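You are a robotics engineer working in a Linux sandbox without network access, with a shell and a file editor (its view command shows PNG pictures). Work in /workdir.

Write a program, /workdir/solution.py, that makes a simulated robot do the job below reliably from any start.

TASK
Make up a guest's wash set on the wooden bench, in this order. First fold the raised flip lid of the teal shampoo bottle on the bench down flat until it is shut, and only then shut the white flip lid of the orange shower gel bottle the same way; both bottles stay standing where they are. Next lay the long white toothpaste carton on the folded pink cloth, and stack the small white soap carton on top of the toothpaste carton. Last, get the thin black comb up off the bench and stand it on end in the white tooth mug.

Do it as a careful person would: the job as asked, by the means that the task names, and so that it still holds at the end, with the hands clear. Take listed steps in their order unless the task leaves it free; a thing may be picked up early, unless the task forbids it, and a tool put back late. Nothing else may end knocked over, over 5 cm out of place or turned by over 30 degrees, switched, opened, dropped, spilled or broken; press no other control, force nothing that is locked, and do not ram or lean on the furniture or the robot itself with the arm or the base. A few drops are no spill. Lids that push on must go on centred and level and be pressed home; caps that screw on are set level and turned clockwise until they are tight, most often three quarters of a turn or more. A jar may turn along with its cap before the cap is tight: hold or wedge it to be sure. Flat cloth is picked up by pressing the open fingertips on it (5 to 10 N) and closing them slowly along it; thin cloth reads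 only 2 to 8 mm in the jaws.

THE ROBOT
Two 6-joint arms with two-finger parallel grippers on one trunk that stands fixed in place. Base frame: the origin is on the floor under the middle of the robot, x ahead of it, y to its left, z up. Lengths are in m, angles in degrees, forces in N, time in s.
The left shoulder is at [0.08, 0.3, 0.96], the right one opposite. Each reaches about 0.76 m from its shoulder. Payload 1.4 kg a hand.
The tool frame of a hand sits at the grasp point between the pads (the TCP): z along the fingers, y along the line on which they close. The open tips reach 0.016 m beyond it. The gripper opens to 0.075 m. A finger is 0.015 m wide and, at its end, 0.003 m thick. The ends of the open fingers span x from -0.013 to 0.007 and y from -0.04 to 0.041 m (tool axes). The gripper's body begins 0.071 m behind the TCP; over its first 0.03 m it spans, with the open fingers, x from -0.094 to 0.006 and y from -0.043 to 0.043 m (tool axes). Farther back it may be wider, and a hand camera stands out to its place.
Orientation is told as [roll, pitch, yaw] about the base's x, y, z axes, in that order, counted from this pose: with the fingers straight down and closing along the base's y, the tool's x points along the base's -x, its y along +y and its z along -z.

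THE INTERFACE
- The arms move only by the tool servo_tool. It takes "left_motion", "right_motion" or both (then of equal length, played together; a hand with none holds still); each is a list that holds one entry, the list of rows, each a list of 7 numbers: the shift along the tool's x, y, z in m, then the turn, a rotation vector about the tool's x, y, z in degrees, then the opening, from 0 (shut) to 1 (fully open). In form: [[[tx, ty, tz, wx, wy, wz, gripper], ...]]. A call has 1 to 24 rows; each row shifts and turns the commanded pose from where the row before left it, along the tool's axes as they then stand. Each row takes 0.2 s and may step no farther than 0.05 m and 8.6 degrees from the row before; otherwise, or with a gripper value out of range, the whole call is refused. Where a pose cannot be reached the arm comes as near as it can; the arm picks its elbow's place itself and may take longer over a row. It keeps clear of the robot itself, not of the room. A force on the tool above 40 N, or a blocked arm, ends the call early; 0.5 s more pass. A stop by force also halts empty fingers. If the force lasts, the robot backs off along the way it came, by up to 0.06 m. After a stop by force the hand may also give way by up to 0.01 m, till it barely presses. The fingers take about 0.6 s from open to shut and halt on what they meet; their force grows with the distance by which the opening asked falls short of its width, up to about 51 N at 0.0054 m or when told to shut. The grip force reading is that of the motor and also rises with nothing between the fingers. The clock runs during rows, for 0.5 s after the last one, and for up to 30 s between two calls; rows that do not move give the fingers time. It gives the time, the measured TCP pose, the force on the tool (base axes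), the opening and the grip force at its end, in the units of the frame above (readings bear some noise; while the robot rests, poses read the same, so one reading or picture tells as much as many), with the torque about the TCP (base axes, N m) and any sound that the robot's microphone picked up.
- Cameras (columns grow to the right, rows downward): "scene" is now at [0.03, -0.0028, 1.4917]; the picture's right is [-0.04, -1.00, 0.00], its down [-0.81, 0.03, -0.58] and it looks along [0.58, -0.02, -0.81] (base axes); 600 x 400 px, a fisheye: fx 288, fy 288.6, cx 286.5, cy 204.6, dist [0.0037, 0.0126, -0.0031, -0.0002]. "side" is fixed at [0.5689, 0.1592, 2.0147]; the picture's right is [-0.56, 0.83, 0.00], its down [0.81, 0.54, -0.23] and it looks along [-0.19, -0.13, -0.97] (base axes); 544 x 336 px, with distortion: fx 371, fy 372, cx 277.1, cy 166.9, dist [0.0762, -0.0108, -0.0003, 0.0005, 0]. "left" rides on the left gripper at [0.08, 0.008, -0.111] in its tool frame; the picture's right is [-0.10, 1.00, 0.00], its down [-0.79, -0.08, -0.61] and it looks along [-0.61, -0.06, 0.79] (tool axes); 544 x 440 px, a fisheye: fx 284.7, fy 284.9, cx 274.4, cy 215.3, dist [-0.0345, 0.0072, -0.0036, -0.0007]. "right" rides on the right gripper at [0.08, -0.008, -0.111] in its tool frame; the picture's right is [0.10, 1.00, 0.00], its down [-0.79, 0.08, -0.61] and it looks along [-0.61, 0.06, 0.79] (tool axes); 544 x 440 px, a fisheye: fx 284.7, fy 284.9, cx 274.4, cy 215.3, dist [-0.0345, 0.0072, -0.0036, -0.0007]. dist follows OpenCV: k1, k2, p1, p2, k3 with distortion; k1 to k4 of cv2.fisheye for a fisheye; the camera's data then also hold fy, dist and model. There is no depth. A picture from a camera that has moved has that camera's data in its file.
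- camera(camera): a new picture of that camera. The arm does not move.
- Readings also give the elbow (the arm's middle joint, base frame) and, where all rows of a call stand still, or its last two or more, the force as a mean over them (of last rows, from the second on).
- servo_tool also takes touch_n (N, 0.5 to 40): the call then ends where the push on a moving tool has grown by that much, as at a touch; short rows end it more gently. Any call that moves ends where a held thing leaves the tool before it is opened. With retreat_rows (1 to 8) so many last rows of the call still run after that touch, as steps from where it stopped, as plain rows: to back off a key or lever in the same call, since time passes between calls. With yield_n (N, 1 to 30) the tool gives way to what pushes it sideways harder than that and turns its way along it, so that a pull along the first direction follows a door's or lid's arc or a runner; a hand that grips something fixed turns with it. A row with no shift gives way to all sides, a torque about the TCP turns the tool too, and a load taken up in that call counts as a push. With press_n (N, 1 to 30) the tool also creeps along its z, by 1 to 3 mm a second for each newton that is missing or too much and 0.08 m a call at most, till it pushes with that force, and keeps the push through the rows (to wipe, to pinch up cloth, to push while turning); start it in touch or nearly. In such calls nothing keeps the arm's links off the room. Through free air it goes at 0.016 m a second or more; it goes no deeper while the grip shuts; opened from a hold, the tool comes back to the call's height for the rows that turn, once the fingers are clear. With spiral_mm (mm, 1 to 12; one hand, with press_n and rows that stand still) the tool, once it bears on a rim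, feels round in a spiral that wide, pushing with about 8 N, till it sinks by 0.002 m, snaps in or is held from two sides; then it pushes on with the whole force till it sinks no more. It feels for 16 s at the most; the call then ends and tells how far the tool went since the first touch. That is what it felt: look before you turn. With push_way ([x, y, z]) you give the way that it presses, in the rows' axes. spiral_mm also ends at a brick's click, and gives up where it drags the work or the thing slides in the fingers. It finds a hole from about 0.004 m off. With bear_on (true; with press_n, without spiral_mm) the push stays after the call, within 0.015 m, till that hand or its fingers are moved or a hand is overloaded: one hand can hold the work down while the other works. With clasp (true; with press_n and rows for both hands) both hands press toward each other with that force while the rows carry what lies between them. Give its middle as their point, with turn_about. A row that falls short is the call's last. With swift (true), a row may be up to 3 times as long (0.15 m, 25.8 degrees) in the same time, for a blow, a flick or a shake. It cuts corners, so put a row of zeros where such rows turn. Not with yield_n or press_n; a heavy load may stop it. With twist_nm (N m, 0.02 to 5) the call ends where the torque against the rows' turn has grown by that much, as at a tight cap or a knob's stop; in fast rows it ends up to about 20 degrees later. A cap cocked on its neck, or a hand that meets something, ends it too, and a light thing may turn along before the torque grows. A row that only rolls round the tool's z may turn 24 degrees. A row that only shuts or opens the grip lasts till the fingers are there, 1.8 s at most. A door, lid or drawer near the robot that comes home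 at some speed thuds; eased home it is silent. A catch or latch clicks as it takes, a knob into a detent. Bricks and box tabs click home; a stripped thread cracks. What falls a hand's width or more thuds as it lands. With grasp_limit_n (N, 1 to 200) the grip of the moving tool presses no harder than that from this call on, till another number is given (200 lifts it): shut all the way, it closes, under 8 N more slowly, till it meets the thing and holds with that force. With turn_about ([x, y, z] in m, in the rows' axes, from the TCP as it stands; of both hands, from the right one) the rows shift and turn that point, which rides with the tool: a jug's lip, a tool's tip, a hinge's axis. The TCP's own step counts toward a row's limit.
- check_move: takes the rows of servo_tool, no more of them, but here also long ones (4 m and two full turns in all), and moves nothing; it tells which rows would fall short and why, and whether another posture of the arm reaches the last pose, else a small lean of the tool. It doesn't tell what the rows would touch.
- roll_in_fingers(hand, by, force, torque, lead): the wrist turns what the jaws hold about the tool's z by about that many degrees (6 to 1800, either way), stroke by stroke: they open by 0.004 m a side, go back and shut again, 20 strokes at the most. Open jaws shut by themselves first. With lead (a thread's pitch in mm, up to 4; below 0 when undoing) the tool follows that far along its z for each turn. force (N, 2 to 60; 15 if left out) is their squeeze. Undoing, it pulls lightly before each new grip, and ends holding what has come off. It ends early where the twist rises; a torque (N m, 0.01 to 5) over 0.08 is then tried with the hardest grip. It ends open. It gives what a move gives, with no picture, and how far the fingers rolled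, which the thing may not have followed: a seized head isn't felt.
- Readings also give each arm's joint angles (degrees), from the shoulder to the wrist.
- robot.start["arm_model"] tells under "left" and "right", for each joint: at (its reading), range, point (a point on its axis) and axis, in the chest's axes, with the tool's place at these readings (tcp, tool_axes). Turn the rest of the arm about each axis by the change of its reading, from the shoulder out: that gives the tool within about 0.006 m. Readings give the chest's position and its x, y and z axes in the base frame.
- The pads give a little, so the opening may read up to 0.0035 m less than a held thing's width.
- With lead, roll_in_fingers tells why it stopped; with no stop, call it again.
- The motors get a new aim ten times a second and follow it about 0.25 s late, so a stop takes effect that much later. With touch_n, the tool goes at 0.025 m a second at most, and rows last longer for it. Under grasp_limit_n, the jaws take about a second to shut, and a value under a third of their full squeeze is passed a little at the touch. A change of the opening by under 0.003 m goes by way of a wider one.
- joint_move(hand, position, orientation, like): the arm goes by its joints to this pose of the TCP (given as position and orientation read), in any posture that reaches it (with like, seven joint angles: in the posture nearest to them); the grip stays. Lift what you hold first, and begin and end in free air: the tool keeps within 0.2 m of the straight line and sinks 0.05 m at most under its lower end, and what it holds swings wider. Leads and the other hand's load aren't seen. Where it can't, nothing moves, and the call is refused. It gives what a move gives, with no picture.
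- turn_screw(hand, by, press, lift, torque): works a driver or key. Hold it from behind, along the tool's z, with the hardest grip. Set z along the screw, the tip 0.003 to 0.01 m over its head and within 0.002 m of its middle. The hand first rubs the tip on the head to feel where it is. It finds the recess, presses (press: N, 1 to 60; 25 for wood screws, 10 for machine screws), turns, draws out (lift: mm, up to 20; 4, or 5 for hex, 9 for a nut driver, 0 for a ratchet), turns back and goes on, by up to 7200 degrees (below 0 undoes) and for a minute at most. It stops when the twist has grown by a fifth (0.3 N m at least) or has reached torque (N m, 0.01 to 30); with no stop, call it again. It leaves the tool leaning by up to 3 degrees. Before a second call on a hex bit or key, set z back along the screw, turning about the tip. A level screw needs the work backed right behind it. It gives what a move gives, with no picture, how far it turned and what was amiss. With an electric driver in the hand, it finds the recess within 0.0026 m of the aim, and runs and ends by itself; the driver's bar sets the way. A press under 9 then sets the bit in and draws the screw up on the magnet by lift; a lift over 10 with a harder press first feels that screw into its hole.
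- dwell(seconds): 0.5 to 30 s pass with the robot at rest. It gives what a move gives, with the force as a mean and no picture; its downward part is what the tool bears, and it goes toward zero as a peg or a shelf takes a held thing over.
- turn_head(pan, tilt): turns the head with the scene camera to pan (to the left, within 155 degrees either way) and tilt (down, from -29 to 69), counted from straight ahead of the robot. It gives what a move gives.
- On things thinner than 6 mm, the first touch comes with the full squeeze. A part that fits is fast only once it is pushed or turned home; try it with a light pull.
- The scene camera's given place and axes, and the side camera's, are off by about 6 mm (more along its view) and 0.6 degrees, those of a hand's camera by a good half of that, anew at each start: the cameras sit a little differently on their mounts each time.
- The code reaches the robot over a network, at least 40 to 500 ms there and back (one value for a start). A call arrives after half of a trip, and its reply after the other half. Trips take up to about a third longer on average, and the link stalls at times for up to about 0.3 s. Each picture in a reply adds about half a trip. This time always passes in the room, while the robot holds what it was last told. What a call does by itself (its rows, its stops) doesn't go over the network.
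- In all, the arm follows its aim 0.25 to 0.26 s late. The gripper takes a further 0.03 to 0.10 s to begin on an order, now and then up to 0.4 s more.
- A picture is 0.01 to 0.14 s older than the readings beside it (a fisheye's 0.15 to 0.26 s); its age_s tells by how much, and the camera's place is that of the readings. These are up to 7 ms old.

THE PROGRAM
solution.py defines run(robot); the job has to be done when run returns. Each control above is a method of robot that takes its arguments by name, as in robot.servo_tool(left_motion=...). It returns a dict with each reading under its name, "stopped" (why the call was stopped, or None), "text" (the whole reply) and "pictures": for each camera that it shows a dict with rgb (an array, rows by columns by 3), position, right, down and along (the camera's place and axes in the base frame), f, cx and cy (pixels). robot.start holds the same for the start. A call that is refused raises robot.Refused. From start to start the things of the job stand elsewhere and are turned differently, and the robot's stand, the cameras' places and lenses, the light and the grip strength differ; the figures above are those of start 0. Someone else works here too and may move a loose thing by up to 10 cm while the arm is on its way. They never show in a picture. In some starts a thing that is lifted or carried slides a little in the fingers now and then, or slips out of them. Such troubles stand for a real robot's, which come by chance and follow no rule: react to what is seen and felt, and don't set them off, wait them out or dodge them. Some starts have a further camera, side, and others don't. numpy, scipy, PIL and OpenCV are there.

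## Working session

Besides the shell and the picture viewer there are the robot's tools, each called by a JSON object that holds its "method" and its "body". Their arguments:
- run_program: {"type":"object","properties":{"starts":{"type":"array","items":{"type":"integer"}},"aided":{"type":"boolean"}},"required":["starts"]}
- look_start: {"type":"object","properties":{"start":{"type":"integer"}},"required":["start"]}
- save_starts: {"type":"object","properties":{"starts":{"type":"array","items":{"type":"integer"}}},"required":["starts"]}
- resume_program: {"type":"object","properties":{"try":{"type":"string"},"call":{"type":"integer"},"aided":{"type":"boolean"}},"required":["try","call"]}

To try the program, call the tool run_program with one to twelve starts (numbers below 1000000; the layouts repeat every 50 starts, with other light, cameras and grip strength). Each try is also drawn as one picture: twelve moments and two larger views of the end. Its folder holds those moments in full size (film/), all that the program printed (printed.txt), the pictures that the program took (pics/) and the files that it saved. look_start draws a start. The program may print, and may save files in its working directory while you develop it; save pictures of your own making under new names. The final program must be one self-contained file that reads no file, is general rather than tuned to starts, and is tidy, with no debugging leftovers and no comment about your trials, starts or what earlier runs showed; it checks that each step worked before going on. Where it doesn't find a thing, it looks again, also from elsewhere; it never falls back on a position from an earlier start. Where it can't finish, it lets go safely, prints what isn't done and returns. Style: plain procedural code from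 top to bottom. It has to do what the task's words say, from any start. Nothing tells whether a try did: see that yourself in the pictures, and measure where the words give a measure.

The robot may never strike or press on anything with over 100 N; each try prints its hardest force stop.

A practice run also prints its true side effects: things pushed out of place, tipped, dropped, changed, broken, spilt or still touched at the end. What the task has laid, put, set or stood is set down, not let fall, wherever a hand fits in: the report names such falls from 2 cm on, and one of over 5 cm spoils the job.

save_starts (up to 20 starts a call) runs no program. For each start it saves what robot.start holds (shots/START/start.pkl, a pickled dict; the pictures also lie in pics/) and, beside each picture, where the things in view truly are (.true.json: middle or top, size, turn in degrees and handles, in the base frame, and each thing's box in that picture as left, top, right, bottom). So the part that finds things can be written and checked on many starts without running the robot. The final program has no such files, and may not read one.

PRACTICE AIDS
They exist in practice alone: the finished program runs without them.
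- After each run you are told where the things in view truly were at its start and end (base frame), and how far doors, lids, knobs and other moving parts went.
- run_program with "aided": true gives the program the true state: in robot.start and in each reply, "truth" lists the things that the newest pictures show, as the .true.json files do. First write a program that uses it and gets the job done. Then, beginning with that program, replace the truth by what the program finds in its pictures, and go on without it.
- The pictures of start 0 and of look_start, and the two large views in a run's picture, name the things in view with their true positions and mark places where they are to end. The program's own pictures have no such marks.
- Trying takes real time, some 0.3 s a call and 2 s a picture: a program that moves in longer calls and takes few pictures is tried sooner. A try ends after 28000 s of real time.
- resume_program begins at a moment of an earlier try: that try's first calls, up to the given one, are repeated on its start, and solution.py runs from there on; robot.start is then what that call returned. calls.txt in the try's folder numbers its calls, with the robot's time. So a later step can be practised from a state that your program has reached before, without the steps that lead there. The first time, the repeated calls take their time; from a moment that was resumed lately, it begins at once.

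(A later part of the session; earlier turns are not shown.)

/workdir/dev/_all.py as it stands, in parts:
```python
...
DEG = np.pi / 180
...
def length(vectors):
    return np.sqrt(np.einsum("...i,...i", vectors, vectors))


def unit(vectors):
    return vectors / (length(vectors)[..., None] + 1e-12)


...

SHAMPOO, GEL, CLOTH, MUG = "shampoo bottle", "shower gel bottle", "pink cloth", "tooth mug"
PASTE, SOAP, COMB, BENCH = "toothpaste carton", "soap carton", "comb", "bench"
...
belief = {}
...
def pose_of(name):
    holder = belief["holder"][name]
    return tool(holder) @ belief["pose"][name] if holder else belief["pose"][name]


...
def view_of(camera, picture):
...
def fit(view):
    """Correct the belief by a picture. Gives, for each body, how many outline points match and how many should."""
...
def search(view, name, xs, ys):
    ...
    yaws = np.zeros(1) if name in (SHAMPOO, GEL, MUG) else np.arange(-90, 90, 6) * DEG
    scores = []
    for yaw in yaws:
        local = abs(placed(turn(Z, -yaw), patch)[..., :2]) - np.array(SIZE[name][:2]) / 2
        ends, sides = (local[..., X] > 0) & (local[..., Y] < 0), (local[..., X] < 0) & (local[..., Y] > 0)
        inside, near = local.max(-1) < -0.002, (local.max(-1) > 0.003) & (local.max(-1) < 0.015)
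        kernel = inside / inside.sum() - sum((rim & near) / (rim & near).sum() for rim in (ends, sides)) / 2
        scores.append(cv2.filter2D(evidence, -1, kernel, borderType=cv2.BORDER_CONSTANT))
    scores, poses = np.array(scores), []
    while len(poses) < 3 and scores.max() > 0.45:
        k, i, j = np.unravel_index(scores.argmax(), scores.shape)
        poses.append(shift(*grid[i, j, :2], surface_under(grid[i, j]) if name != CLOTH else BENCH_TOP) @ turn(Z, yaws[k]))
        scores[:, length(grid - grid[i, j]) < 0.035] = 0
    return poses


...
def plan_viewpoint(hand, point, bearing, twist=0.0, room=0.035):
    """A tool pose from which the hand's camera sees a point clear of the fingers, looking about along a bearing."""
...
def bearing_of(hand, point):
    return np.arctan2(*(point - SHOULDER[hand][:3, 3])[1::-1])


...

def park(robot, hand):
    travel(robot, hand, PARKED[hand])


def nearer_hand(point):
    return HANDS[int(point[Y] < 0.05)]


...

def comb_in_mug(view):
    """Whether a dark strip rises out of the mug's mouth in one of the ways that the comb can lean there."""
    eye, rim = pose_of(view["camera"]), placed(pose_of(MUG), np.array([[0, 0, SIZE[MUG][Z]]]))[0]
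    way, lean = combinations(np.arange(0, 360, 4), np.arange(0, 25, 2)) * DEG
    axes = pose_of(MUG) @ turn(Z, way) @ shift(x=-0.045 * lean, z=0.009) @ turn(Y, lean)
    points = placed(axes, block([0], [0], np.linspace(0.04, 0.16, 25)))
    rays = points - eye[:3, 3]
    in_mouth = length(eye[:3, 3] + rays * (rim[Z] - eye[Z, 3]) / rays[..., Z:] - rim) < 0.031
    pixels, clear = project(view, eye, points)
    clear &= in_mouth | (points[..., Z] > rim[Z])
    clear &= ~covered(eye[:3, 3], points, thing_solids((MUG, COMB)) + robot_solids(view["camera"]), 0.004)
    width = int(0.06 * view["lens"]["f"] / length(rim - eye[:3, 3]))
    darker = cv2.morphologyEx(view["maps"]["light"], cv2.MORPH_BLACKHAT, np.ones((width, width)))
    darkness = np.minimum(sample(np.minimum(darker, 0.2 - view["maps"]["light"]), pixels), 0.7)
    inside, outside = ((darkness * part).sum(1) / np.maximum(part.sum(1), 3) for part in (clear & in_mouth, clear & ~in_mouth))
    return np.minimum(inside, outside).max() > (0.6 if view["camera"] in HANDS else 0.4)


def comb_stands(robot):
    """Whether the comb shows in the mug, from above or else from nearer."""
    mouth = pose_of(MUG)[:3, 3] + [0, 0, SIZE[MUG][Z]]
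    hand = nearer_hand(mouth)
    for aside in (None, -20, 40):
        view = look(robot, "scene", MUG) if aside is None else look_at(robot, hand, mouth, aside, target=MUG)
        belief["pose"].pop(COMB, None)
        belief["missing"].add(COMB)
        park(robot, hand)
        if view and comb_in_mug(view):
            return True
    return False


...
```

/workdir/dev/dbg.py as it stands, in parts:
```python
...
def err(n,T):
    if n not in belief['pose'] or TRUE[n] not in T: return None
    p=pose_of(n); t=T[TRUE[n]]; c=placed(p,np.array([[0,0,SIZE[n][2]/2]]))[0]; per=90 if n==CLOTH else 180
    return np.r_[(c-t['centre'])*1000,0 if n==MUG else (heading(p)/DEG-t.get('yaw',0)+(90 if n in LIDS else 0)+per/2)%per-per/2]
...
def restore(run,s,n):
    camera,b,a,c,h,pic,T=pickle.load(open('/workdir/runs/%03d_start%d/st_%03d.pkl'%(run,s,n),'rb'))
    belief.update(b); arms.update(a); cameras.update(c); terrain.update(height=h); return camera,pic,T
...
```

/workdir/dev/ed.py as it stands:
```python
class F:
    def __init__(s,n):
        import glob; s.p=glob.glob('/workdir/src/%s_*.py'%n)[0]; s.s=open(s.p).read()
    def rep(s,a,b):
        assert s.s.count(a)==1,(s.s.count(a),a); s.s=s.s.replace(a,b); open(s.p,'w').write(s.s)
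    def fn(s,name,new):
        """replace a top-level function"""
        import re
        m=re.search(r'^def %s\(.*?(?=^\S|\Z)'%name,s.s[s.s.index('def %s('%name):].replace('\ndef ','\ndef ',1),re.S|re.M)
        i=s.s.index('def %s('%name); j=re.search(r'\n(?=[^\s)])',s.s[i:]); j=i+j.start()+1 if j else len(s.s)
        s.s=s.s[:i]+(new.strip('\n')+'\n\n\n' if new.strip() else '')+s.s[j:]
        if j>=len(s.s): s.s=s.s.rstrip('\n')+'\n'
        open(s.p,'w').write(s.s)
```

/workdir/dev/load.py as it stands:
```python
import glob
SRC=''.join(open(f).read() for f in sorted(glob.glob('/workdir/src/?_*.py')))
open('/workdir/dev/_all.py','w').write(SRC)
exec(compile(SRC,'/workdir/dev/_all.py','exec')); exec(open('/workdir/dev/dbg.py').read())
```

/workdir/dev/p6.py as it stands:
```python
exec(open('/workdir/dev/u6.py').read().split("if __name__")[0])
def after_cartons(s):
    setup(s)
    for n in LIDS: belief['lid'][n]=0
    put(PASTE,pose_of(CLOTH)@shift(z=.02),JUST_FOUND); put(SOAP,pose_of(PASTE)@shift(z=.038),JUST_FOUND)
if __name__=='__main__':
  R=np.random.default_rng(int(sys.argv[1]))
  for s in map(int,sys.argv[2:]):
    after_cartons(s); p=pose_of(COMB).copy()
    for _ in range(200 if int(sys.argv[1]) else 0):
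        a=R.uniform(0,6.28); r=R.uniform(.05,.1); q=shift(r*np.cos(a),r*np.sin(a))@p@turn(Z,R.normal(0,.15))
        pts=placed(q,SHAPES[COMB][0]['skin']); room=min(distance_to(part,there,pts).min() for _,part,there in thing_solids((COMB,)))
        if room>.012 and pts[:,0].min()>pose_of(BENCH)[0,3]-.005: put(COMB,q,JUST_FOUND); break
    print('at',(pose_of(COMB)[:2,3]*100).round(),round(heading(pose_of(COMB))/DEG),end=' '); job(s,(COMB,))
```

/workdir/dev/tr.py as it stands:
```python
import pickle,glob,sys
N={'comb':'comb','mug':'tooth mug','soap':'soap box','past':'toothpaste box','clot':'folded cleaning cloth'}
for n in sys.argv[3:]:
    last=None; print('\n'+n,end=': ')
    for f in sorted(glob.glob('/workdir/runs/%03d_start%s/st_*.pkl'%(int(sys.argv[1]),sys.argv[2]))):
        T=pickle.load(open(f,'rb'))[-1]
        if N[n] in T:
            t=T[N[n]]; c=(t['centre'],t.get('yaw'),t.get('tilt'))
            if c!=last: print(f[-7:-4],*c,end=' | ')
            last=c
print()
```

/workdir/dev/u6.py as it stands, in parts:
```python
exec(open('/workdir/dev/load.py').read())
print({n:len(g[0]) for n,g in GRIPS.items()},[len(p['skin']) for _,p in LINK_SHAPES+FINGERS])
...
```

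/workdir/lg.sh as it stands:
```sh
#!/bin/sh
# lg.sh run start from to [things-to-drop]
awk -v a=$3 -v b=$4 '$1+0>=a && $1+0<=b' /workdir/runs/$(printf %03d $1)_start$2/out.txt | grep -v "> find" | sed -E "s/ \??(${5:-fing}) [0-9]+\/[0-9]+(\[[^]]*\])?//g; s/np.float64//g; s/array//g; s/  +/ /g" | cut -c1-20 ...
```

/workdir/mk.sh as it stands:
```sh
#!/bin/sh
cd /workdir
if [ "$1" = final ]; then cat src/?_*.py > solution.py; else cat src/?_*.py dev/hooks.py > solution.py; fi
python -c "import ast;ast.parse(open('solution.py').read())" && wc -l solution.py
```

```bash
cat /tmp/bash_jobs.1000/9ca841c4831a/stdout /tmp/bash_jobs.1000/9ca841c4831a/stderr | cut -c1-220
```

```text
at [52. -4.] 105 11 31s comb l x60 y180 l35 c0.4+0.3 n0 111 STOP(0.52 0.06 90) | comb l x60 y-0 l-15 c0.5+5.0 n0 122
at [50. -9.] 93 20 29s comb l x60 y-12 l-25 c3.8+4.0 n0 142
at [42. -3.] 70 6 25s comb r x-76 y-168 l-32 c5.3+0.6 n0 121
at [43. -7.] 98 31 45s comb r x68 y-0 l15 c5.1+1.7 n0 241
at [ 44. -17.] -84 0 69s RAKEr -35 c16.8 | comb r x60 y-0 l-15 c1.0+0.0 n0 121
at [51.  2.] -89 2 26s comb r x60 y168 l35 c2.9+1.5 n0 231 STOP(0.52 -0.12 -90) | comb r x60 y-0 l-15 c0.8+0.0 n0 131
at [ 40. -18.] 88 4 30s comb r x-60 y180 l-25 c0.0+0.0 n0 131
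at [45.  5.] 66 6 44s comb r x-60 y-0 l15 c0.4+0.5 n0 331 STOP(0.42 -0.18 90) | comb r x-60 y180 l-25 c0.0+0.0 n0 121
at [45. -9.] 93 8 68s RAKEr 35 cinf | comb r x-60 y180 l-15 c0.6+0.0 n0 131
at [ 44. -22.] 78 10 14s comb r x-60 y180 l-25 c0.0+0.0 n0 141
at [ 54. -15.] 81 12 15s comb r x-50 y180 l-15 c1.0+0.0 n0 221
at [45.  1.] -94 14 25s comb l x-60 y168 l-15 c2.6+5.1 n0 132
at [36.  1.] -89 16 17s comb r x60 y168 l35 c2.5+2.4 n0 231
at [42. -1.] 84 18 21s comb r x-76 y-0 l25 c2.9+3.2 n0 231
at [55. -4.] 87 20 56s RAKEr 35 c17.1 | comb l x60 y-0 l-15 c3.0+1.5 n0 132
at [44. -1.] 83 22 25s comb l x60 y-0 l-15 c0.5+1.8 n0 132
at [ 53. -21.] 90 24 11s comb r x-60 y168 l-15 c2.0+0.0 n0 131
at [ 53. -13.] 101 26 34s RAKEr 22 c7.9 | comb r x-60 y168 l-15 c2.1+0.0 n0 131
at [ 54. -17.] 89 28 37s RAKEr 35 c35.9 | comb r x-60 y-12 l15 c2.5+2.0 n0 121
at [46.  0.] -99 30 49s RAKEl -35 c14.4 | comb r x76 y12 l-5 c7.5+0.0 n0 131
at [45. -3.] 85 32 52s RAKEr 35 c14.6 | comb r x60 y-0 l15 c4.5+1.4 n0 231
at [45.  2.] -97 34 38s RAKEl -35 c12.7 | comb r x60 y180 l25 c0.3+2.1 n0 231
at [ 39. -12.] 86 36 54s comb r x-60 y180 l-25 c0.0+0.0 n0 131
at [ 55. -13.] 84 38 39s RAKEr 35 c11.2 | comb r x-76 y180 l-25 c3.1+0.0 n0 221
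at [ 55. -11.] -96 1 38s RAKEr -35 c15.8 | comb r x60 y180 l25 c2.4+1.4 n0 121
at [53. -1.] -91 3 34s RAKEl -22 c9.1 | comb r x68 y168 l25 c2.2+2.0 n0 221
at [43. -0.] -95 5 35s comb l x-68 y180 l-15 c1.3+0.0 n0 132
at [ 38. -16.] -94 7 26s comb r x60 y-0 l-25 c0.0+0.0 n0 121
at [ 52. -10.] -93 9 14s comb r x60 y-0 l-25 c0.0+0.0 n0 121
at [52.  1.] 103 11 21s comb l x60 y-12 l-15 c2.9+5.0 n0 132
at [45. -2.] 83 13 46s RAKEl 35 c9.3 | comb r x-68 y-0 l25 c1.0+1.0 n0 231
at [ 56. -16.] -84 15 28s comb l x-60 y24 l44 c12.3+0.9 n0 211 STOP(0.52 -0.06 -90) | comb r x60 y-0 l-32 c0.4+0.0 n0 221
at [46.  7.] 79 17 38s comb l x60 y-0 l-15 c2.1+1.0 n0 132
at [ 43. -14.] 72 19 16s comb r x-60 y180 l-32 c1.0+0.0 n0 121
at [ 41. -12.] -90 21 86s RAKEr -35 c11.2 | comb r x-60 y180 l-5 c2.2+0.0 n0 231
at [46. -7.] 88 23 65s RAKEr 35 c44.0 | comb r x-60 y180 l-32 c0.3+0.0 n0 131
at [43. -0.] -80 25 44s comb l x-60 y-0 l25 c0.0+1.2 n0 111 STOP(0.42 0.09 -90) | comb r x60 y180 l25 c0.0+1.1 n0 251
at [ 40. -22.] -87 27 23s comb r x60 y-0 l-25 c0.0+0.0 n0 121
at [42.  6.] 82 29 35s comb r x-60 y-0 l35 c0.4+7.8 n0 231
at [44.  3.] 101 31 114s RAKEr 22 c18.3 | comb r x-60 y-0 l5 c3.5+0.0 n0 231 STOP(0.42 -0.21 90) | comb r x-60 y180 l-15 c0.1+0.3 n0 121
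at [56.  0.] -110 33 20s comb r x76 y168 l44 c4.7+1.8 n0 231
at [ 52. -12.] 82 35 15s comb r x-60 y180 l-15 c0.1+0.0 n0 121
at [45.  3.] 91 37 49s RAKEr 35 c11.9 | comb r x-60 y-12 l44 c3.4+1.1 n0 221
at [ 38. -10.] -91 39 40s comb r x-76 y180 l5 c3.5+0.0 n0 341
```

```bash
cd /workdir && export OPENBLAS_NUM_THREADS=1 && cat > dev/v4.py <<'EOF'
exec(open('/workdir/dev/load.py').read())
src=SRC[SRC.index('def comb_in_mug'):SRC.index('def comb_stands')]
src=src[:src.index('    return np.minimum(inside, outside).max()')]+'    i=np.minimum(inside, outside).argmax(); return min(inside[i],outside[i]),inside[i],outside[i],np.arcsin(unit(eye[:3,3]-rim)[2])/DEG\n'
exec(src)
R={True:[],False:[]}
for f in sorted(glob.glob('runs/%s_start*/st_*.pkl'%sys.argv[1])):
    run,s,n=int(f[5:8]),int(f.split('start')[1].split('/')[0]),int(f[-7:-4]); cam,pic,T=restore(run,s,n)
    if MUG not in belief['pose'] or BENCH not in belief['pose'] or 'tooth mug' not in T or T['tooth mug']['tilt']>5 or belief['holder'].get(COMB) or (run,s)==(18,6) or n>175 and s==15: continue
    if length(err(MUG,T)[:2])>25: continue
    c=T.get('comb'); inm=bool(c and c['tilt']>60)
    if not inm and (n%3 or c is None and n>120): continue
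    v=view_of(cam,pic); fit(v); R[inm].append((*[round(float(x),2) for x in comb_in_mug(v)],cam[0],run,s,n))
for c in "srl":
    p=sorted(r for r in R[True] if r[4]==c); q=sorted(r for r in R[False] if r[4]==c)[::-1]; print(c,len(p),' '.join('%.2f(%.2f %.2f %.0f %d/%d/%d)'%(r[:4]+r[5:]) for r in p[:22])); print("  neg",len(q),' '.join('%.2f(%.2f %.2f %.0f %d/%d/%d)'%(r[:4]+r[5:]) for r in q[:8]))
EOF
python dev/v4.py 020 & python dev/v4.py '01[78]' > /tmp/b.txt; wait; cat /tmp/b.txt
```

```text
s 35 0.14(0.16 0.14 41 20/4/172) 0.16(0.16 0.16 41 20/4/213) 0.16(0.17 0.16 41 20/4/254) 0.18(0.25 0.18 41 20/4/211) 0.18(0.28 0.18 41 20/4/252) 0.19(0.29 0.19 41 20/4/170) 0.20(0.28 0.20 41 20/4/288) 0.21(0.21 0.21 41 20/4/328) 0.21(0.23 0.21 41 20/4/158) 0.21(0.28 0.21 41 20/4/292) 0.21(0.29 0.21 41 20/4/281) 0.21(0.30 0.21 41 20/4/324) 0.21(0.31 0.21 41 20/4/332) 0.21(0.31 0.21 41 20/4/256) 0.21(0.32 0.21 41 20/4/320) 0.21(0.32 0.21 41 20/4/308) 0.21(0.32 0.21 41 20/4/304) 0.22(0.22 0.22 41 20/4/165) 0.22(0.23 0.22 41 20/4/240) 0.22(0.24 0.22 41 20/4/151) 0.22(0.25 0.22 41 20/4/247) 0.22(0.28 0.22 41 20/4/174)
  neg 45 0.26(0.26 0.31 43 20/25/33) 0.26(0.26 0.31 43 20/25/21) 0.26(0.26 0.28 43 20/25/75) 0.26(0.26 0.28 41 20/6/105) 0.25(0.26 0.25 41 20/6/60) 0.25(0.25 0.26 43 20/25/123) 0.23(0.24 0.23 41 20/6/21) 0.21(0.21 0.22 40 20/26/36)
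r 37 0.00(0.00 0.00 6 20/4/223) 0.00(0.00 0.00 6 20/4/264) 0.00(0.00 0.00 6 20/4/182) 0.00(0.00 0.00 12 20/4/276) 0.00(0.00 0.00 12 20/4/194) 0.00(0.00 0.00 12 20/4/235) 0.25(0.42 0.25 27 20/4/238) 0.26(0.44 0.26 27 20/4/197) 0.28(0.34 0.28 28 20/4/279) 0.47(0.47 0.53 7 20/4/326) 0.70(0.70 0.70 14 20/4/185) 0.70(0.70 0.70 14 20/4/226) 0.70(0.70 0.70 14 20/4/267) 0.70(0.70 0.70 21 20/4/302) 0.70(0.70 0.70 21 20/4/334) 0.70(0.70 0.70 21 20/4/298) 0.70(0.70 0.70 21 20/4/314) 0.70(0.70 0.70 21 20/4/322) 0.70(0.70 0.70 21 20/4/167) 0.70(0.70 0.70 21 20/4/208) 0.70(0.70 0.70 21 20/4/330) 0.70(0.70 0.70 21 20/4/290)
  neg 36 0.43(0.46 0.43 35 20/20/15) 0.32(0.33 0.32 15 20/15/15) 0.32(0.32 0.37 30 20/25/126) 0.29(0.29 0.32 18 20/4/48) 0.27(0.27 0.27 12 20/35/15) 0.27(0.27 0.27 11 20/25/15) 0.24(0.24 0.29 17 20/6/24) 0.21(0.21 0.50 17 20/6/30)
l 12 0.00(0.00 0.00 8 20/4/270) 0.00(0.00 0.00 8 20/4/229) 0.00(0.00 0.00 8 20/4/188) 0.00(0.00 0.00 9 20/4/261) 0.00(0.00 0.00 9 20/4/220) 0.00(0.00 0.00 9 20/4/179) 0.00(0.00 0.00 14 20/4/191) 0.00(0.00 0.00 14 20/4/273) 0.00(0.00 0.00 15 20/4/232) 0.39(0.39 0.51 7 20/4/217) 0.41(0.41 0.60 7 20/4/176) 0.42(0.42 0.57 7 20/4/258)
  neg 61 0.25(0.25 0.39 12 20/36/114) 0.24(0.24 0.41 12 20/36/96) 0.12(0.12 0.45 7 20/36/87) 0.12(0.12 0.28 14 20/31/48) 0.10(0.10 0.20 9 20/31/42) 0.04(0.04 0.13 8 20/26/12) 0.04(0.04 0.05 -4 20/35/159) 0.00(0.00 0.18 1 20/35/156)
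s 20 0.48(0.48 0.53 41 18/15/143) 0.51(0.51 0.70 42 18/15/147) 0.55(0.55 0.68 42 18/15/145) 0.57(0.57 0.65 42 18/15/134) 0.62(0.62 0.70 42 18/15/141) 0.64(0.64 0.65 42 18/15/174) 0.64(0.64 0.68 43 18/15/172) 0.67(0.67 0.70 47 18/21/139) 0.68(0.68 0.70 51 17/5/142) 0.70(0.70 0.70 36 17/24/157) 0.70(0.70 0.70 38 17/2/149) 0.70(0.70 0.70 39 17/9/146) 0.70(0.70 0.70 39 18/1/206) 0.70(0.70 0.70 40 17/3/146) 0.70(0.70 0.70 41 17/12/169) 0.70(0.70 0.70 41 18/16/149) 0.70(0.70 0.70 43 18/11/166) 0.70(0.70 0.70 43 18/7/134) 0.70(0.70 0.70 44 18/8/154) 0.70(0.70 0.70 48 18/17/129)
  neg 67 0.28(0.28 0.39 43 18/7/108) 0.28(0.28 0.35 43 18/7/21) 0.28(0.28 0.34 43 18/7/33) 0.27(0.27 0.40 43 18/7/81) 0.24(0.24 0.54 36 17/24/108) 0.24(0.24 0.32 41 18/16/114) 0.24(0.24 0.31 41 18/16/36) 0.24(0.24 0.28 41 18/16/81)
r 5 0.00(0.00 0.00 8 18/15/155) 0.39(0.41 0.39 6 18/15/167) 0.44(0.45 0.44 26 18/15/158) 0.70(0.70 0.70 25 18/15/139) 0.70(0.70 0.70 35 18/15/136)
  neg 64 0.43(0.43 0.43 35 18/20/15) 0.36(0.37 0.36 29 18/17/15) 0.36(0.36 0.49 14 18/1/15) 0.35(0.35 0.35 25 17/24/126) 0.34(0.37 0.34 15 18/21/15) 0.33(0.33 0.43 12 17/2/48) 0.32(0.32 0.33 10 18/16/39) 0.32(0.32 0.32 15 18/15/15)
l 4 0.00(0.00 0.00 6 18/15/152) 0.00(0.00 0.00 7 18/15/164) 0.07(0.07 0.07 4 18/15/149) 0.41(0.41 0.54 7 18/15/161)
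  neg 91 0.32(0.32 0.34 9 17/2/12) 0.14(0.14 0.40 13 18/7/105) 0.12(0.12 0.12 8 18/1/12) 0.09(0.09 0.19 8 17/9/12) 0.08(0.08 0.13 8 17/3/12) 0.05(0.05 0.14 -2 17/3/90) 0.04(0.04 0.08 2 17/3/72) 0.03(0.03 0.24 8 18/16/111)
```

```bash
cd /workdir && export OPENBLAS_NUM_THREADS=1 && cat > /tmp/e5.py <<'EOF'
exec(open('/workdir/dev/ed.py').read())
f=F('f')
f.rep('''        park(robot, hand)
        if view and comb_in_mug(view):
            return True
''','''        stands = view and comb_in_mug(view)
        park(robot, hand)
        if stands:
            return True
''')
EOF
python /tmp/e5.py; cat > dev/w2.py <<'EOF'
exec(open('/workdir/dev/p6.py').read().split("if __name__=='__main__':\n  R")[0])
for s in range(0,40,2):
    after_cartons(s); del belief['pose'][COMB]; belief['handled'].add(COMB); m=pose_of(MUG)[:3,3]+[0,0,.1]; h=nearer_hand(m); o=[]
    for a in(-20,40):
        g=plan_viewpoint(h,m,bearing_of(h,m)+a*DEG); e=(g@belief['pose'][h])[:3,3]-m; o.append('el%.0f az%.0f d%.2f'%(np.arcsin(unit(e)[2])/DEG,np.arctan2(-e[1],-e[0])/DEG,length(e)))
    print(s,m[:2].round(2),o)
EOF
python dev/w2.py; ./lg.sh 20 4 150 160
```

```text
{'toothpaste carton': 2980, 'soap carton': 348, 'comb': 536} [18, 30, 23, 6, 92, 20, 9, 18, 42, 18, 42]
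0 [ 0.51 -0.25] ['el35 az-14 d0.32', 'el25 az46 d0.32']
2 [ 0.7  -0.28] ['el25 az-3 d0.32', 'el25 az12 d0.32']
4 [ 0.59 -0.3 ] ['el25 az10 d0.32', 'el25 az40 d0.32']
6 [ 0.62 -0.23] ['el35 az17 d0.32', 'el25 az32 d0.32']
8 [ 0.55 -0.27] ['el35 az-16 d0.32', 'el25 az44 d0.32']
10 [ 0.62 -0.39] ['el35 az-29 d0.32', 'el25 az16 d0.32']
12 [ 0.54 -0.38] ['el35 az-29 d0.32', 'el25 az31 d0.32']
14 [ 0.52 -0.33] ['el35 az-24 d0.32', 'el35 az21 d0.32']
16 [ 0.56 -0.35] ['el35 az-26 d0.32', 'el25 az34 d0.32']
18 [ 0.59 -0.3 ] ['el35 az-20 d0.32', 'el25 az40 d0.32']
20 [ 0.51 -0.26] ['el35 az-15 d0.32', 'el25 az45 d0.32']
22 [ 0.42 -0.33] ['el35 az-25 d0.32', 'el45 az35 d0.32']
24 [ 0.71 -0.33] ['el25 az-23 d0.32', 'el25 az7 d0.32']
26 [ 0.62 -0.31] ['el25 az-21 d0.32', 'el25 az24 d0.32']
28 [ 0.57 -0.33] ['el35 az-24 d0.32', 'el25 az36 d0.32']
30 [ 0.61 -0.28] ['el35 az-2 d0.32', 'el25 az43 d0.32']
32 [ 0.63 -0.23] ['el25 az17 d0.32', 'el25 az32 d0.32']
34 [ 0.56 -0.32] ['el35 az-23 d0.32', 'el25 az37 d0.32']
36 [ 0.55 -0.18] ['el25 az23 d0.32', 'el25 az53 d0.32']
38 [ 0.56 -0.39] ['el35 az-30 d0.32', 'el25 az30 d0.32']
151 look s f4 teal 61/62 oran 62/71 clot 27/28[4 -3 -0 1d] ?mug 2/3[2 -1 0] past 25/28[4 -0 1 -0d] soap 23/24[5 -1 -1 -1d] MISSING comb
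151 = comb_in_mug False
151 = free_path ('r', 1, ([ -8., 0., 81., 62., -11., -9.]))
153 look r f5 teal 70/83[2 -1 1 0d] oran 76/89[2 -1 0 3d] clot 14/14[4 -3 -0 0d] mug 19/28[2 -1 0] past 21/22[4 -1 1 -0d] ?soap 8/20[4 -1 -0 -1d] MISSING comb
153 = free_path ('r', 1, ([-70., 0., 85., 85., 0., 0.]))
154 = comb_in_mug False
154 = free_path ('r', 1, ([-23., 23., 50., 87., -34., -51.]))
156 look r f4 teal 40/59[2 -1 1 0d] oran 53/62[2 -1 0 2d] ?clot 9/10[3 -3 -0 0d] mug 31/36[2 -1 0] past 13/13[4 -1 1 -0d] ?soap 4/6[4 -1 -0 -1d] MISSING comb
156 = free_path ('r', 1, ([-70., 0., 85., 85., 0., 0.]))
157 = comb_in_mug False
157 # -> False cpu 21
157 # g
157 > clear_hands
157 # -> None cpu 0
157 # stand_comb comb
158 look s f4 teal 62/62 oran 63/71 clot 27/28[3 -3 -0 1d] ?mug 2/3[2 -1 0] past 25/28[4 -0 1 -0d] soap 22/23[4 -1 -0 -1d] MISSING comb
158 = comb_in_mug False
158 = free_path ('r', 1, ([ -8., 0., 81., 62., -11., -9.]))
160 look r f5 teal 67/80[2 -1 1 0d] oran 76/89[2 -1 0 2d] clot 15/16[3 -3 -0 0d] mug 17/27[2 -1 0] past 21/22[4 -0 1 -0d] ?soap 8/20[4 -1 0 -1d] MISSING comb
160 = free_path ('r', 1, ([-70., 0., 85., 85., 0., 0.]))
```

```bash
cd /workdir && cat > /tmp/e6.py <<'EOF'
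exec(open('/workdir/dev/ed.py').read())
c=F('c')
c.rep('scores, poses = np.array(scores), []','scores, poses = np.array(scores) * (abs(grid[..., Y]) < 0.57), []')
EOF
python /tmp/e6.py; ./mk.sh
```

```text
1608 solution.py
```

{"method": "run_program", "body": {"starts": [4,22,31,35,36], "aided": true}}

```text
start 4: the program ran to its end; ended at 499 s after 198 calls; force stops 1, the hardest at 40 N; side effects: none; picture: runs/021_start4/film.png
truly, at the start (base frame, m): shampoo bottle flip lid middle [0.478, -0.25, 1.064], turned to 110.0 degrees (shut 0.0, open 150.0); shower gel bottle flip lid middle [0.48, -0.13, 1.044], turned to 110.0 degrees (shut 0.0, open 150.0); toothpaste box middle [0.615, 0.243, 0.869], turned 152.0 degrees; folded cleaning cloth middle [0.565, 0.049, 0.86], turned -169.0 degrees; soap box middle [0.415, 0.05, 0.867], turned 90.0 degrees; comb middle [0.414, -0.242, 0.852], turned 86.0 degrees; tooth mug middle [0.589, -0.302, 0.9], turned 5.0 degrees; shampoo bottle middle [0.51, -0.25, 0.947], turned 90.0 degrees; shower gel bottle middle [0.51, -0.13, 0.938], turned 90.0 degrees; cleaning cupboard drawer middle [0.681, 0.34, 0.729], slid to 0.0 (shut 0.0, open 0.575); soap pump head middle [0.71, -0.26, 0.864], slid to -0.0 (shut 0.0, open 0.012); face cloth middle [0.783, 0.457, 0.853], its own corners [[0.916, 0.33, 0.854], [0.911, 0.58, 0.853], [0.659, 0.578, 0.854], [0.664, 0.329, 0.853]], 100% lying open; soap refill bottle middle [0.81, 0.21, 0.951], turned -100.0 degrees; soap pump middle [0.742, -0.191, 0.866], turned -30.0 degrees; right soap cupboard door middle [0.437, -0.284, 0.461], turned to 0.0 degrees (shut 0.0, open 108.0)
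truly, at the end (base frame, m): shampoo bottle flip lid middle [0.51, -0.25, 1.05], turned to -0.0 degrees (shut 0.0, open 150.0); shower gel bottle flip lid middle [0.51, -0.13, 1.03], turned to -0.0 degrees (shut 0.0, open 150.0); toothpaste box middle [0.564, 0.048, 0.889], turned 152.0 degrees; folded cleaning cloth middle [0.565, 0.049, 0.86], turned -169.0 degrees; soap box middle [0.566, 0.046, 0.925], turned 152.0 degrees; comb middle [0.592, -0.301, 0.946], turned -140.0 degrees; tooth mug middle [0.589, -0.302, 0.9], turned 5.0 degrees
truly, parts that move: shampoo bottle flip lid turns from 0 (shut) to 150 (open) degrees: 110 at the start, -0 to 110 on the way, -0 at the end; shower gel bottle flip lid turns from 0 (shut) to 150 (open) degrees: 110 at the start, -0 to 110 on the way, -0 at the end; cleaning cupboard drawer slides from 0 (shut) to 575 (open) mm: 0 at the start, 0 to 0 on the way, 0 at the end; soap pump head slides from 0 (shut) to 12 (open) mm: -0 at the start, -0 to -0 on the way, -0 at the end; right soap cupboard door turns from 0 (shut) to 108 (open) degrees: 0 at the start, 0 to 0 on the way, 0 at the end; left soap cupboard door turns from 0 (shut) to 108 (open) degrees: 0 at the start, 0 to 0 on the way, 0 at the end
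Trouble at 139 stopped in row 4 (right hand): the held thing left the tool; the commanded pose is now the measured one
Trouble at 158 stopped in row 2 (right hand): the force on the tool passed its limit at 40 N (the readings are from after the stop); the commanded pose is now the measured one
The wash set is made up.

start 22: the program ran to its end; ended at 274 s after 127 calls; force stops 0; side effects: none; picture: runs/021_start22/film.png
truly, at the start (base frame, m): shampoo bottle flip lid middle [0.478, -0.15, 1.064], turned to 110.0 degrees (shut 0.0, open 150.0); shower gel bottle flip lid middle [0.48, -0.03, 1.044], turned to 110.0 degrees (shut 0.0, open 150.0); toothpaste box middle [0.591, 0.413, 0.869], turned -81.0 degrees; folded cleaning cloth middle [0.637, 0.187, 0.86], turned -6.0 degrees; soap box middle [0.469, 0.258, 0.867], turned 152.0 degrees; comb middle [0.42, -0.07, 0.852], turned 90.0 degrees; tooth mug middle [0.419, -0.334, 0.9], turned 35.0 degrees; shampoo bottle middle [0.51, -0.15, 0.947], turned 90.0 degrees; sponge middle [0.72, -0.39, 0.866]; soap pump head middle [0.71, -0.16, 0.864], slid to -0.0 (shut 0.0, open 0.012); shower gel bottle middle [0.51, -0.03, 0.938], turned 90.0 degrees; soap pump middle [0.742, -0.091, 0.866], turned -30.0 degrees; top drawer chest drawer middle [0.681, -0.56, 0.728], slid to 0.0 (shut 0.0, open 0.575); basin plug middle [0.71, -0.59, 0.863], turned 90.0 degrees; cleaning cupboard drawer middle [0.681, 0.44, 0.729], slid to 0.0 (shut 0.0, open 0.575); bar of soap middle [0.85, -0.4, 0.865], turned 165.0 degrees
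truly, at the end (base frame, m): shampoo bottle flip lid middle [0.51, -0.15, 1.05], turned to -0.0 degrees (shut 0.0, open 150.0); shower gel bottle flip lid middle [0.51, -0.03, 1.03], turned to -0.0 degrees (shut 0.0, open 150.0); toothpaste box middle [0.637, 0.183, 0.889], turned 172.0 degrees; folded cleaning cloth middle [0.637, 0.187, 0.86], turned -6.0 degrees; soap box middle [0.638, 0.182, 0.925], turned 172.0 degrees; comb middle [0.404, -0.344, 0.941], turned 35.0 degrees; tooth mug middle [0.419, -0.334, 0.9], turned 35.0 degrees
truly, parts that move: shampoo bottle flip lid turns from 0 (shut) to 150 (open) degrees: 110 at the start, -0 to 110 on the way, -0 at the end; shower gel bottle flip lid turns from 0 (shut) to 150 (open) degrees: 110 at the start, -0 to 110 on the way, -0 at the end; soap pump head slides from 0 (shut) to 12 (open) mm: -0 at the start, -0 to -0 on the way, -0 at the end; top drawer chest drawer slides from 0 (shut) to 575 (open) mm: 0 at the start, 0 to 0 on the way, 0 at the end; cleaning cupboard drawer slides from 0 (shut) to 575 (open) mm: 0 at the start, 0 to 0 on the way, 0 at the end; right soap cupboard door turns from 0 (shut) to 108 (open) degrees: 0 at the start, 0 to 0 on the way, 0 at the end
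The wash set is made up.

start 31: the program ran to its end; ended at 358 s after 163 calls; force stops 0; side effects: none; picture: runs/021_start31/film.png
truly, at the start (base frame, m): shampoo bottle flip lid middle [0.478, -0.15, 1.064], turned to 110.0 degrees (shut 0.0, open 150.0); shower gel bottle flip lid middle [0.48, -0.03, 1.044], turned to 110.0 degrees (shut 0.0, open 150.0); toothpaste box middle [0.458, 0.447, 0.869], turned 88.0 degrees; folded cleaning cloth middle [0.55, 0.17, 0.86], turned 90.0 degrees; soap box middle [0.415, 0.15, 0.867], turned 90.0 degrees; comb middle [0.432, -0.068, 0.852], turned 98.0 degrees; tooth mug middle [0.617, -0.164, 0.9], turned 118.0 degrees; shampoo bottle middle [0.51, -0.15, 0.947], turned 90.0 degrees; shower gel bottle middle [0.51, -0.03, 0.938], turned 90.0 degrees; sponge middle [0.72, -0.39, 0.866]; soap pump head middle [0.71, -0.16, 0.864], slid to -0.0 (shut 0.0, open 0.012); cleaning cupboard drawer middle [0.681, 0.44, 0.729], slid to 0.0 (shut 0.0, open 0.575); soap pump middle [0.742, -0.091, 0.866], turned -30.0 degrees; soap refill bottle middle [0.81, 0.31, 0.951], turned -100.0 degrees; top drawer chest drawer middle [0.681, -0.56, 0.728], slid to 0.0 (shut 0.0, open 0.575); soap bottle middle [0.72, 0.03, 0.906], turned -90.0 degrees
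truly, at the end (base frame, m): shampoo bottle flip lid middle [0.51, -0.15, 1.05], turned to -0.0 degrees (shut 0.0, open 150.0); shower gel bottle flip lid middle [0.51, -0.03, 1.03], turned to -0.0 degrees (shut 0.0, open 150.0); toothpaste box middle [0.544, 0.171, 0.889], turned -40.0 degrees; folded cleaning cloth middle [0.55, 0.17, 0.86], turned 90.0 degrees; soap box middle [0.545, 0.173, 0.925], turned 141.0 degrees; comb middle [0.609, -0.181, 0.941], turned 63.0 degrees; tooth mug middle [0.617, -0.164, 0.9], turned 119.0 degrees
truly, parts that move: shampoo bottle flip lid turns from 0 (shut) to 150 (open) degrees: 110 at the start, -0 to 110 on the way, -0 at the end; shower gel bottle flip lid turns from 0 (shut) to 150 (open) degrees: 110 at the start, -0 to 110 on the way, -0 at the end; soap pump head slides from 0 (shut) to 12 (open) mm: -0 at the start, -0 to -0 on the way, -0 at the end; cleaning cupboard drawer slides from 0 (shut) to 575 (open) mm: 0 at the start, 0 to 0 on the way, 0 at the end; top drawer chest drawer slides from 0 (shut) to 575 (open) mm: 0 at the start, 0 to 0 on the way, 0 at the end; right soap cupboard door turns from 0 (shut) to 108 (open) degrees: 0 at the start, 0 to 0 on the way, 0 at the end; left soap cupboard door turns from 0 (shut) to 108 (open) degrees: 0 at the start, 0 to 0 on the way, 0 at the end; pump sleeve turns from 0 (shut) to 360 (open) degrees: 0 at the start, 0 to 0 on the way, 0 at the end
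The wash set is made up.

start 35: the program ran to its end; ended at 305 s after 133 calls; force stops 0; side effects: none; picture: runs/021_start35/film.png
truly, at the start (base frame, m): shampoo bottle flip lid middle [0.578, -0.15, 1.064], turned to 110.0 degrees (shut 0.0, open 150.0); shower gel bottle flip lid middle [0.58, -0.03, 1.044], turned to 110.0 degrees (shut 0.0, open 150.0); toothpaste box middle [0.588, 0.436, 0.869], turned 22.0 degrees; folded cleaning cloth middle [0.729, 0.212, 0.86], turned -113.0 degrees; soap box middle [0.542, 0.149, 0.867], turned -49.0 degrees; comb middle [0.52, -0.07, 0.852], turned 90.0 degrees; tooth mug middle [0.6, -0.335, 0.9], turned -86.0 degrees; shampoo bottle middle [0.61, -0.15, 0.947], turned 90.0 degrees; shower gel bottle middle [0.61, -0.03, 0.938], turned 90.0 degrees; sponge middle [0.82, -0.39, 0.866]; soap pump head middle [0.81, -0.16, 0.864], slid to -0.0 (shut 0.0, open 0.012); cleaning cupboard drawer middle [0.781, 0.44, 0.729], slid to 0.0 (shut 0.0, open 0.575)
truly, at the end (base frame, m): shampoo bottle flip lid middle [0.61, -0.15, 1.05], turned to -0.0 degrees (shut 0.0, open 150.0); shower gel bottle flip lid middle [0.61, -0.03, 1.03], turned to -0.0 degrees (shut 0.0, open 150.0); toothpaste box middle [0.727, 0.211, 0.889], turned -12.0 degrees; folded cleaning cloth middle [0.729, 0.212, 0.86], turned -113.0 degrees; soap box middle [0.71, 0.217, 0.925], turned -12.0 degrees; comb middle [0.582, -0.337, 0.941], turned 3.0 degrees; tooth mug middle [0.601, -0.335, 0.9], turned -86.0 degrees; hand towel middle [-0.198, 0.782, 1.02], its own corners [[-0.342, 0.766, 0.868], [-0.057, 0.769, 0.871], [-0.061, 0.801, 0.898], [-0.338, 0.792, 0.9]], 7% lying open
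truly, parts that move: shampoo bottle flip lid turns from 0 (shut) to 150 (open) degrees: 110 at the start, -0 to 110 on the way, -0 at the end; shower gel bottle flip lid turns from 0 (shut) to 150 (open) degrees: 110 at the start, -0 to 110 on the way, -0 at the end; soap pump head slides from 0 (shut) to 12 (open) mm: -0 at the start, -0 to -0 on the way, -0 at the end; cleaning cupboard drawer slides from 0 (shut) to 575 (open) mm: 0 at the start, 0 to 0 on the way, 0 at the end; left soap cupboard door turns from 0 (shut) to 108 (open) degrees: 0 at the start, 0 to 0 on the way, 0 at the end; right soap cupboard door turns from 0 (shut) to 108 (open) degrees: 0 at the start, 0 to 0 on the way, 0 at the end
The wash set is made up.

start 36: the program ran to its end; ended at 327 s after 139 calls; force stops 0; side effects: none; picture: runs/021_start36/film.png
truly, at the start (base frame, m): shampoo bottle flip lid middle [0.428, -0.15, 1.064], turned to 110.0 degrees (shut 0.0, open 150.0); shower gel bottle flip lid middle [0.43, -0.03, 1.044], turned to 110.0 degrees (shut 0.0, open 150.0); toothpaste box middle [0.437, 0.384, 0.869], turned 69.0 degrees; folded cleaning cloth middle [0.516, 0.154, 0.86], turned 3.0 degrees; soap box middle [0.365, 0.15, 0.867], turned 90.0 degrees; comb middle [0.391, -0.188, 0.852], turned 100.0 degrees; tooth mug middle [0.553, -0.183, 0.9], turned 24.0 degrees; shampoo bottle middle [0.46, -0.15, 0.947], turned 90.0 degrees; shower gel bottle middle [0.46, -0.03, 0.938], turned 90.0 degrees; sponge middle [0.67, -0.39, 0.866]; soap pump head middle [0.66, -0.16, 0.864], slid to -0.0 (shut 0.0, open 0.012); soap pump middle [0.692, -0.091, 0.866], turned -30.0 degrees; top drawer chest drawer middle [0.631, -0.56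, 0.728], slid to 0.0 (shut 0.0, open 0.575); cleaning cupboard drawer middle [0.631, 0.44, 0.729], slid to 0.0 (shut 0.0, open 0.575); basin plug middle [0.66, -0.59, 0.863], turned 90.0 degrees; bar of soap middle [0.8, -0.4, 0.865], turned 165.0 degrees
truly, at the end (base frame, m): shampoo bottle flip lid middle [0.46, -0.15, 1.05], turned to -0.0 degrees (shut 0.0, open 150.0); shower gel bottle flip lid middle [0.46, -0.03, 1.03], turned to -0.0 degrees (shut 0.0, open 150.0); toothpaste box middle [0.515, 0.154, 0.889], turned -26.0 degrees; folded cleaning cloth middle [0.516, 0.154, 0.86], turned 3.0 degrees; soap box middle [0.512, 0.156, 0.925], turned 155.0 degrees; comb middle [0.545, -0.196, 0.941], turned 49.0 degrees; tooth mug middle [0.556, -0.183, 0.9], turned 25.0 degrees
truly, parts that move: shampoo bottle flip lid turns from 0 (shut) to 150 (open) degrees: 110 at the start, -0 to 110 on the way, -0 at the end; shower gel bottle flip lid turns from 0 (shut) to 150 (open) degrees: 110 at the start, -0 to 110 on the way, -0 at the end; soap pump head slides from 0 (shut) to 12 (open) mm: -0 at the start, -0 to -0 on the way, -0 at the end; top drawer chest drawer slides from 0 (shut) to 575 (open) mm: 0 at the start, 0 to 0 on the way, 0 at the end; cleaning cupboard drawer slides from 0 (shut) to 575 (open) mm: 0 at the start, 0 to 0 on the way, 0 at the end; left soap cupboard door turns from 0 (shut) to 108 (open) degrees: 0 at the start, 0 to 0 on the way, 0 at the end; right soap cupboard door turns from 0 (shut) to 108 (open) degrees: 0 at the start, 0 to 0 on the way, 0 at the end
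The wash set is made up.
```

```bash
cd /workdir; ./lg.sh 21 4 120 200 'teal|oran|fing|past|soap|clot'; python dev/tr.py 21 4 comb mug | tail -20
```

```text
120 look l f1 ?mug 4/9[2 -2 0] comb 17/17[2 -1 -0 -1d] 
120 = free_path ('l', 1, ([70., 0., 85., 85., 0., 0.]))
122 look s f1 ?mug 4/4[2 -2 0] comb 29/35[3 -1 -0 -1d] 
122 = rests_on (np.True_, 'past', ([ 0.8, 0.7, 21.1]))
122 = rests_on (np.True_, 'soap', ([ 3.9, -0.2, 36.1]))
122 # -> True cpu 6
122 # stand_comb comb
123 look s f3 ?mug 4/4[2 -2 0] comb 28/35[3 -1 -0 -1d] 
123 = free_path ('r', 1, ([-12., 3., 82., 68., -12., -18.]))
125 look r f2 mug 17/21[2 -2 0] comb 58/61[3 -1 -0 -1d] 
125 = free_path ('r', 1, ([-70., 0., 85., 85., 0., 0.]))
126 = plan_transfer [ 41.7 -24.3] 85: 0.0 right x-60 yaw180 roll0 lean-25 False
127 look s f3 ?mug 3/4[2 -2 0] comb 29/35[3 -1 -0 -1d] 
127 = free_path ('r', 1, ([-12., 3., 82., 68., -13., -18.]))
129 look r f2 mug 17/21[2 -2 0] comb 57/63[3 -1 -0 -1d] 
129 = free_path ('r', 1, ([-70., 0., 85., 85., 0., 0.]))
130 > pick_up comb
130 = plan_transfer [ 41.7 -24.3] 85: 0.0 right x-60 yaw180 roll0 lean-25 False
131 = set_fingers r 0.058 -> 0.0585
131 = free_path ('r', 1, ([-22., 21., 81., 85., -24., 71.]))
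133 look r f1 mug 21/25[2 -2 0] comb 71/74[3 -1 -0 -1d] 
134 = settle (([-0.1, -0.3, 0.1]), (0.6))
135 look r f1 mug 17/20[2 -2 0] comb 82/88[3 -1 -0 -1d] 
135 = settle (([ 0.2, 0.3, -0.3]), (0.7))
137 = bear_down (True, ([ 1. , -1.6, -0.2]))
138 = set_fingers r 0.000 -> 0.0391
139 !! servo_tool stopped stopped in row 4 (right hand): the held thing left the tool; the commanded pose is now the measured one heard None
139 TROUBLE stopped in row 4 (right hand): the held thing left the tool; the commanded pose is now the measured one ['stand_comb', 'transfer', 'pick_up', 'glide', 'follow', 'send']
139 # g
139 > clear_hands
140 = set_fingers r 0.000 -> 0.0000
141 = set_fingers r 0.058 -> 0.0581
142 = free_path ('r', 1, ([-70., 0., 85., 85., 0., 0.]))
143 # -> None cpu 0
143 # stand_comb comb
144 look s f4 ?mug 5/5[2 -2 0] comb 26/32[4 -1 -0 -2d] 
144 = free_path ('r', 1, ([-12., 3., 82., 68., -13., -18.]))
146 look r f3 mug 29/38[2 -2 0] comb 51/53[2 -1 1 -1d] 
146 = free_path ('r', 1, ([-70., 0., 85., 85., 0., 0.]))
147 = plan_transfer [ 41.3 -24.4] 85: 0.0 right x-60 yaw180 roll0 lean-25 False
148 look s f3 ?mug 5/5[2 -1 0] comb 25/32[2 -0 1 -1d] 
148 = free_path ('r', 1, ([-12., 3., 82., 68., -13., -18.]))
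150 look r f3 mug 31/38[2 -2 0] comb 54/54[2 -1 1 -1d] 
150 = free_path ('r', 1, ([-70., 0., 85., 85., 0., 0.]))
151 > pick_up comb
151 = plan_transfer [ 41.3 -24.4] 85: 0.0 right x-60 yaw180 roll0 lean-25 False
152 = set_fingers r 0.058 -> 0.0581
152 = free_path ('r', 1, ([-22., 19., 84., 84., -23., 71.]))
154 look r f1 mug 22/25[3 -1 0] comb 71/73[3 -0 -1 -1d] 
155 = settle (([-1.8, 0.1, 0.2]), (0.5))
156 look r f3 mug 17/19[3 -1 0] comb 73/81[3 -0 -1 -1d] 
156 = settle (([-1.5, 1.3, -0.2]), (0.4))
158 !! servo_tool stopped stopped in row 2 (right hand): the force on the tool passed its limit at 40 N (the readings are from after the stop); the commanded pose is now the measured one heard None
158 TROUBLE stopped in row 2 (right hand): the force on the tool passed its limit at 40 N (the readings are from after the stop); the commanded pose is now the measured one ['stand_comb', 'transfer', 
158 # g
158 > clear_hands
159 = free_path ('r', 1, ([-70., 0., 85., 85., 0., 0.]))
160 # -> None cpu 0
160 # stand_comb comb
161 look s f3 ?mug 5/5[3 -1 0] comb 25/32[3 0 -1 -1d] 
161 = free_path ('r', 1, ([-12., 3., 82., 68., -13., -18.]))
163 look r f4 mug 30/39[3 -1 0] comb 53/54[3 0 -1 -1d] 
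163 = free_path ('r', 1, ([-70., 0., 85., 85., 0., 0.]))
164 = plan_transfer [ 41.4 -24.3] 85: 0.0 right x-60 yaw180 roll0 lean-25 False
165 look s f3 ?mug 5/5[3 -1 0] comb 26/32[3 0 -1 -1d] 
165 = free_path ('r', 1, ([-12., 3., 82., 68., -13., -18.]))
167 look r f4 mug 31/38[3 -1 1] comb 52/54[3 0 -1 -1d] 
167 = free_path ('r', 1, ([-70., 0., 85., 85., 0., 0.]))
168 > pick_up comb
168 = plan_transfer [ 41.4 -24.3] 85: 0.0 right x-60 yaw180 roll0 lean-25 False
169 = set_fingers r 0.058 -> 0.0581
169 = free_path ('r', 1, ([-23., 21., 83., 84., -24., 70.]))
171 look r f1 mug 22/25[3 -1 1] comb 70/73[3 0 -1 -1d] 
172 = settle (([-0.7, -0.6, -0.3]), (0.6))
173 look r f1 mug 17/20[3 -1 1] comb 77/84[3 0 -1 -1d] 
173 = settle (([-0.4, 0.1, -0.6]), (0.5))
175 = bear_down (True, ([ 0.5, -1.3, 0.3]))
176 = set_fingers r 0.000 -> 0.0391
180 = settle (([ 1.2, -0.8, -1. ]), (0.9))
181 look r f2 mug 20/22[3 -1 1] comb 58/58[3 1 2 -0d] 
181 > set_down right comb
181 = free_path ('r', 3, ([-13., 26., 44., 59., -45., -30.]))
184 look s f1 ?mug 5/5[3 -1 1] ?comb 6/7[0 -2 1] 
185 look r f1 ?comb 1/8[0 -3 1] 
186 = settle (([-0.4, 0. , -0.7]), (0.4))
191 = bear_down (True, ([2.5, 1.6, 3.1]))
192 = set_fingers r 0.075 -> 0.0749
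193 = free_path ('r', 1, ([-70., 0., 85., 85., 0., 0.]))
195 look s f4 ?mug 3/3[3 -1 1] MISSING comb
195 = comb_in_mug False
195 = free_path ('r', 1, ([ -8., -0., 81., 62., -12., -9.]))
197 look r f5 mug 21/28[3 -1 1] MISSING comb
197 = comb_in_mug True
197 = free_path ('r', 1, ([-70., 0., 85., 85., 0., 0.]))
198 # -> True cpu 41

comb: 006 [0.414, -0.242, 0.852] 86.0 0 | 144 [0.411, -0.243, 0.852] 86.0 0 | 181 [0.412, -0.243, 0.878] 86.0 2 | 184 [0.588, -0.301, 1.064] 41.0 91 | 195 [0.592, -0.301, 0.946] -140.0 90 | 
mug: 006 [0.589, -0.302, 0.9] 5.0 0 | 
```

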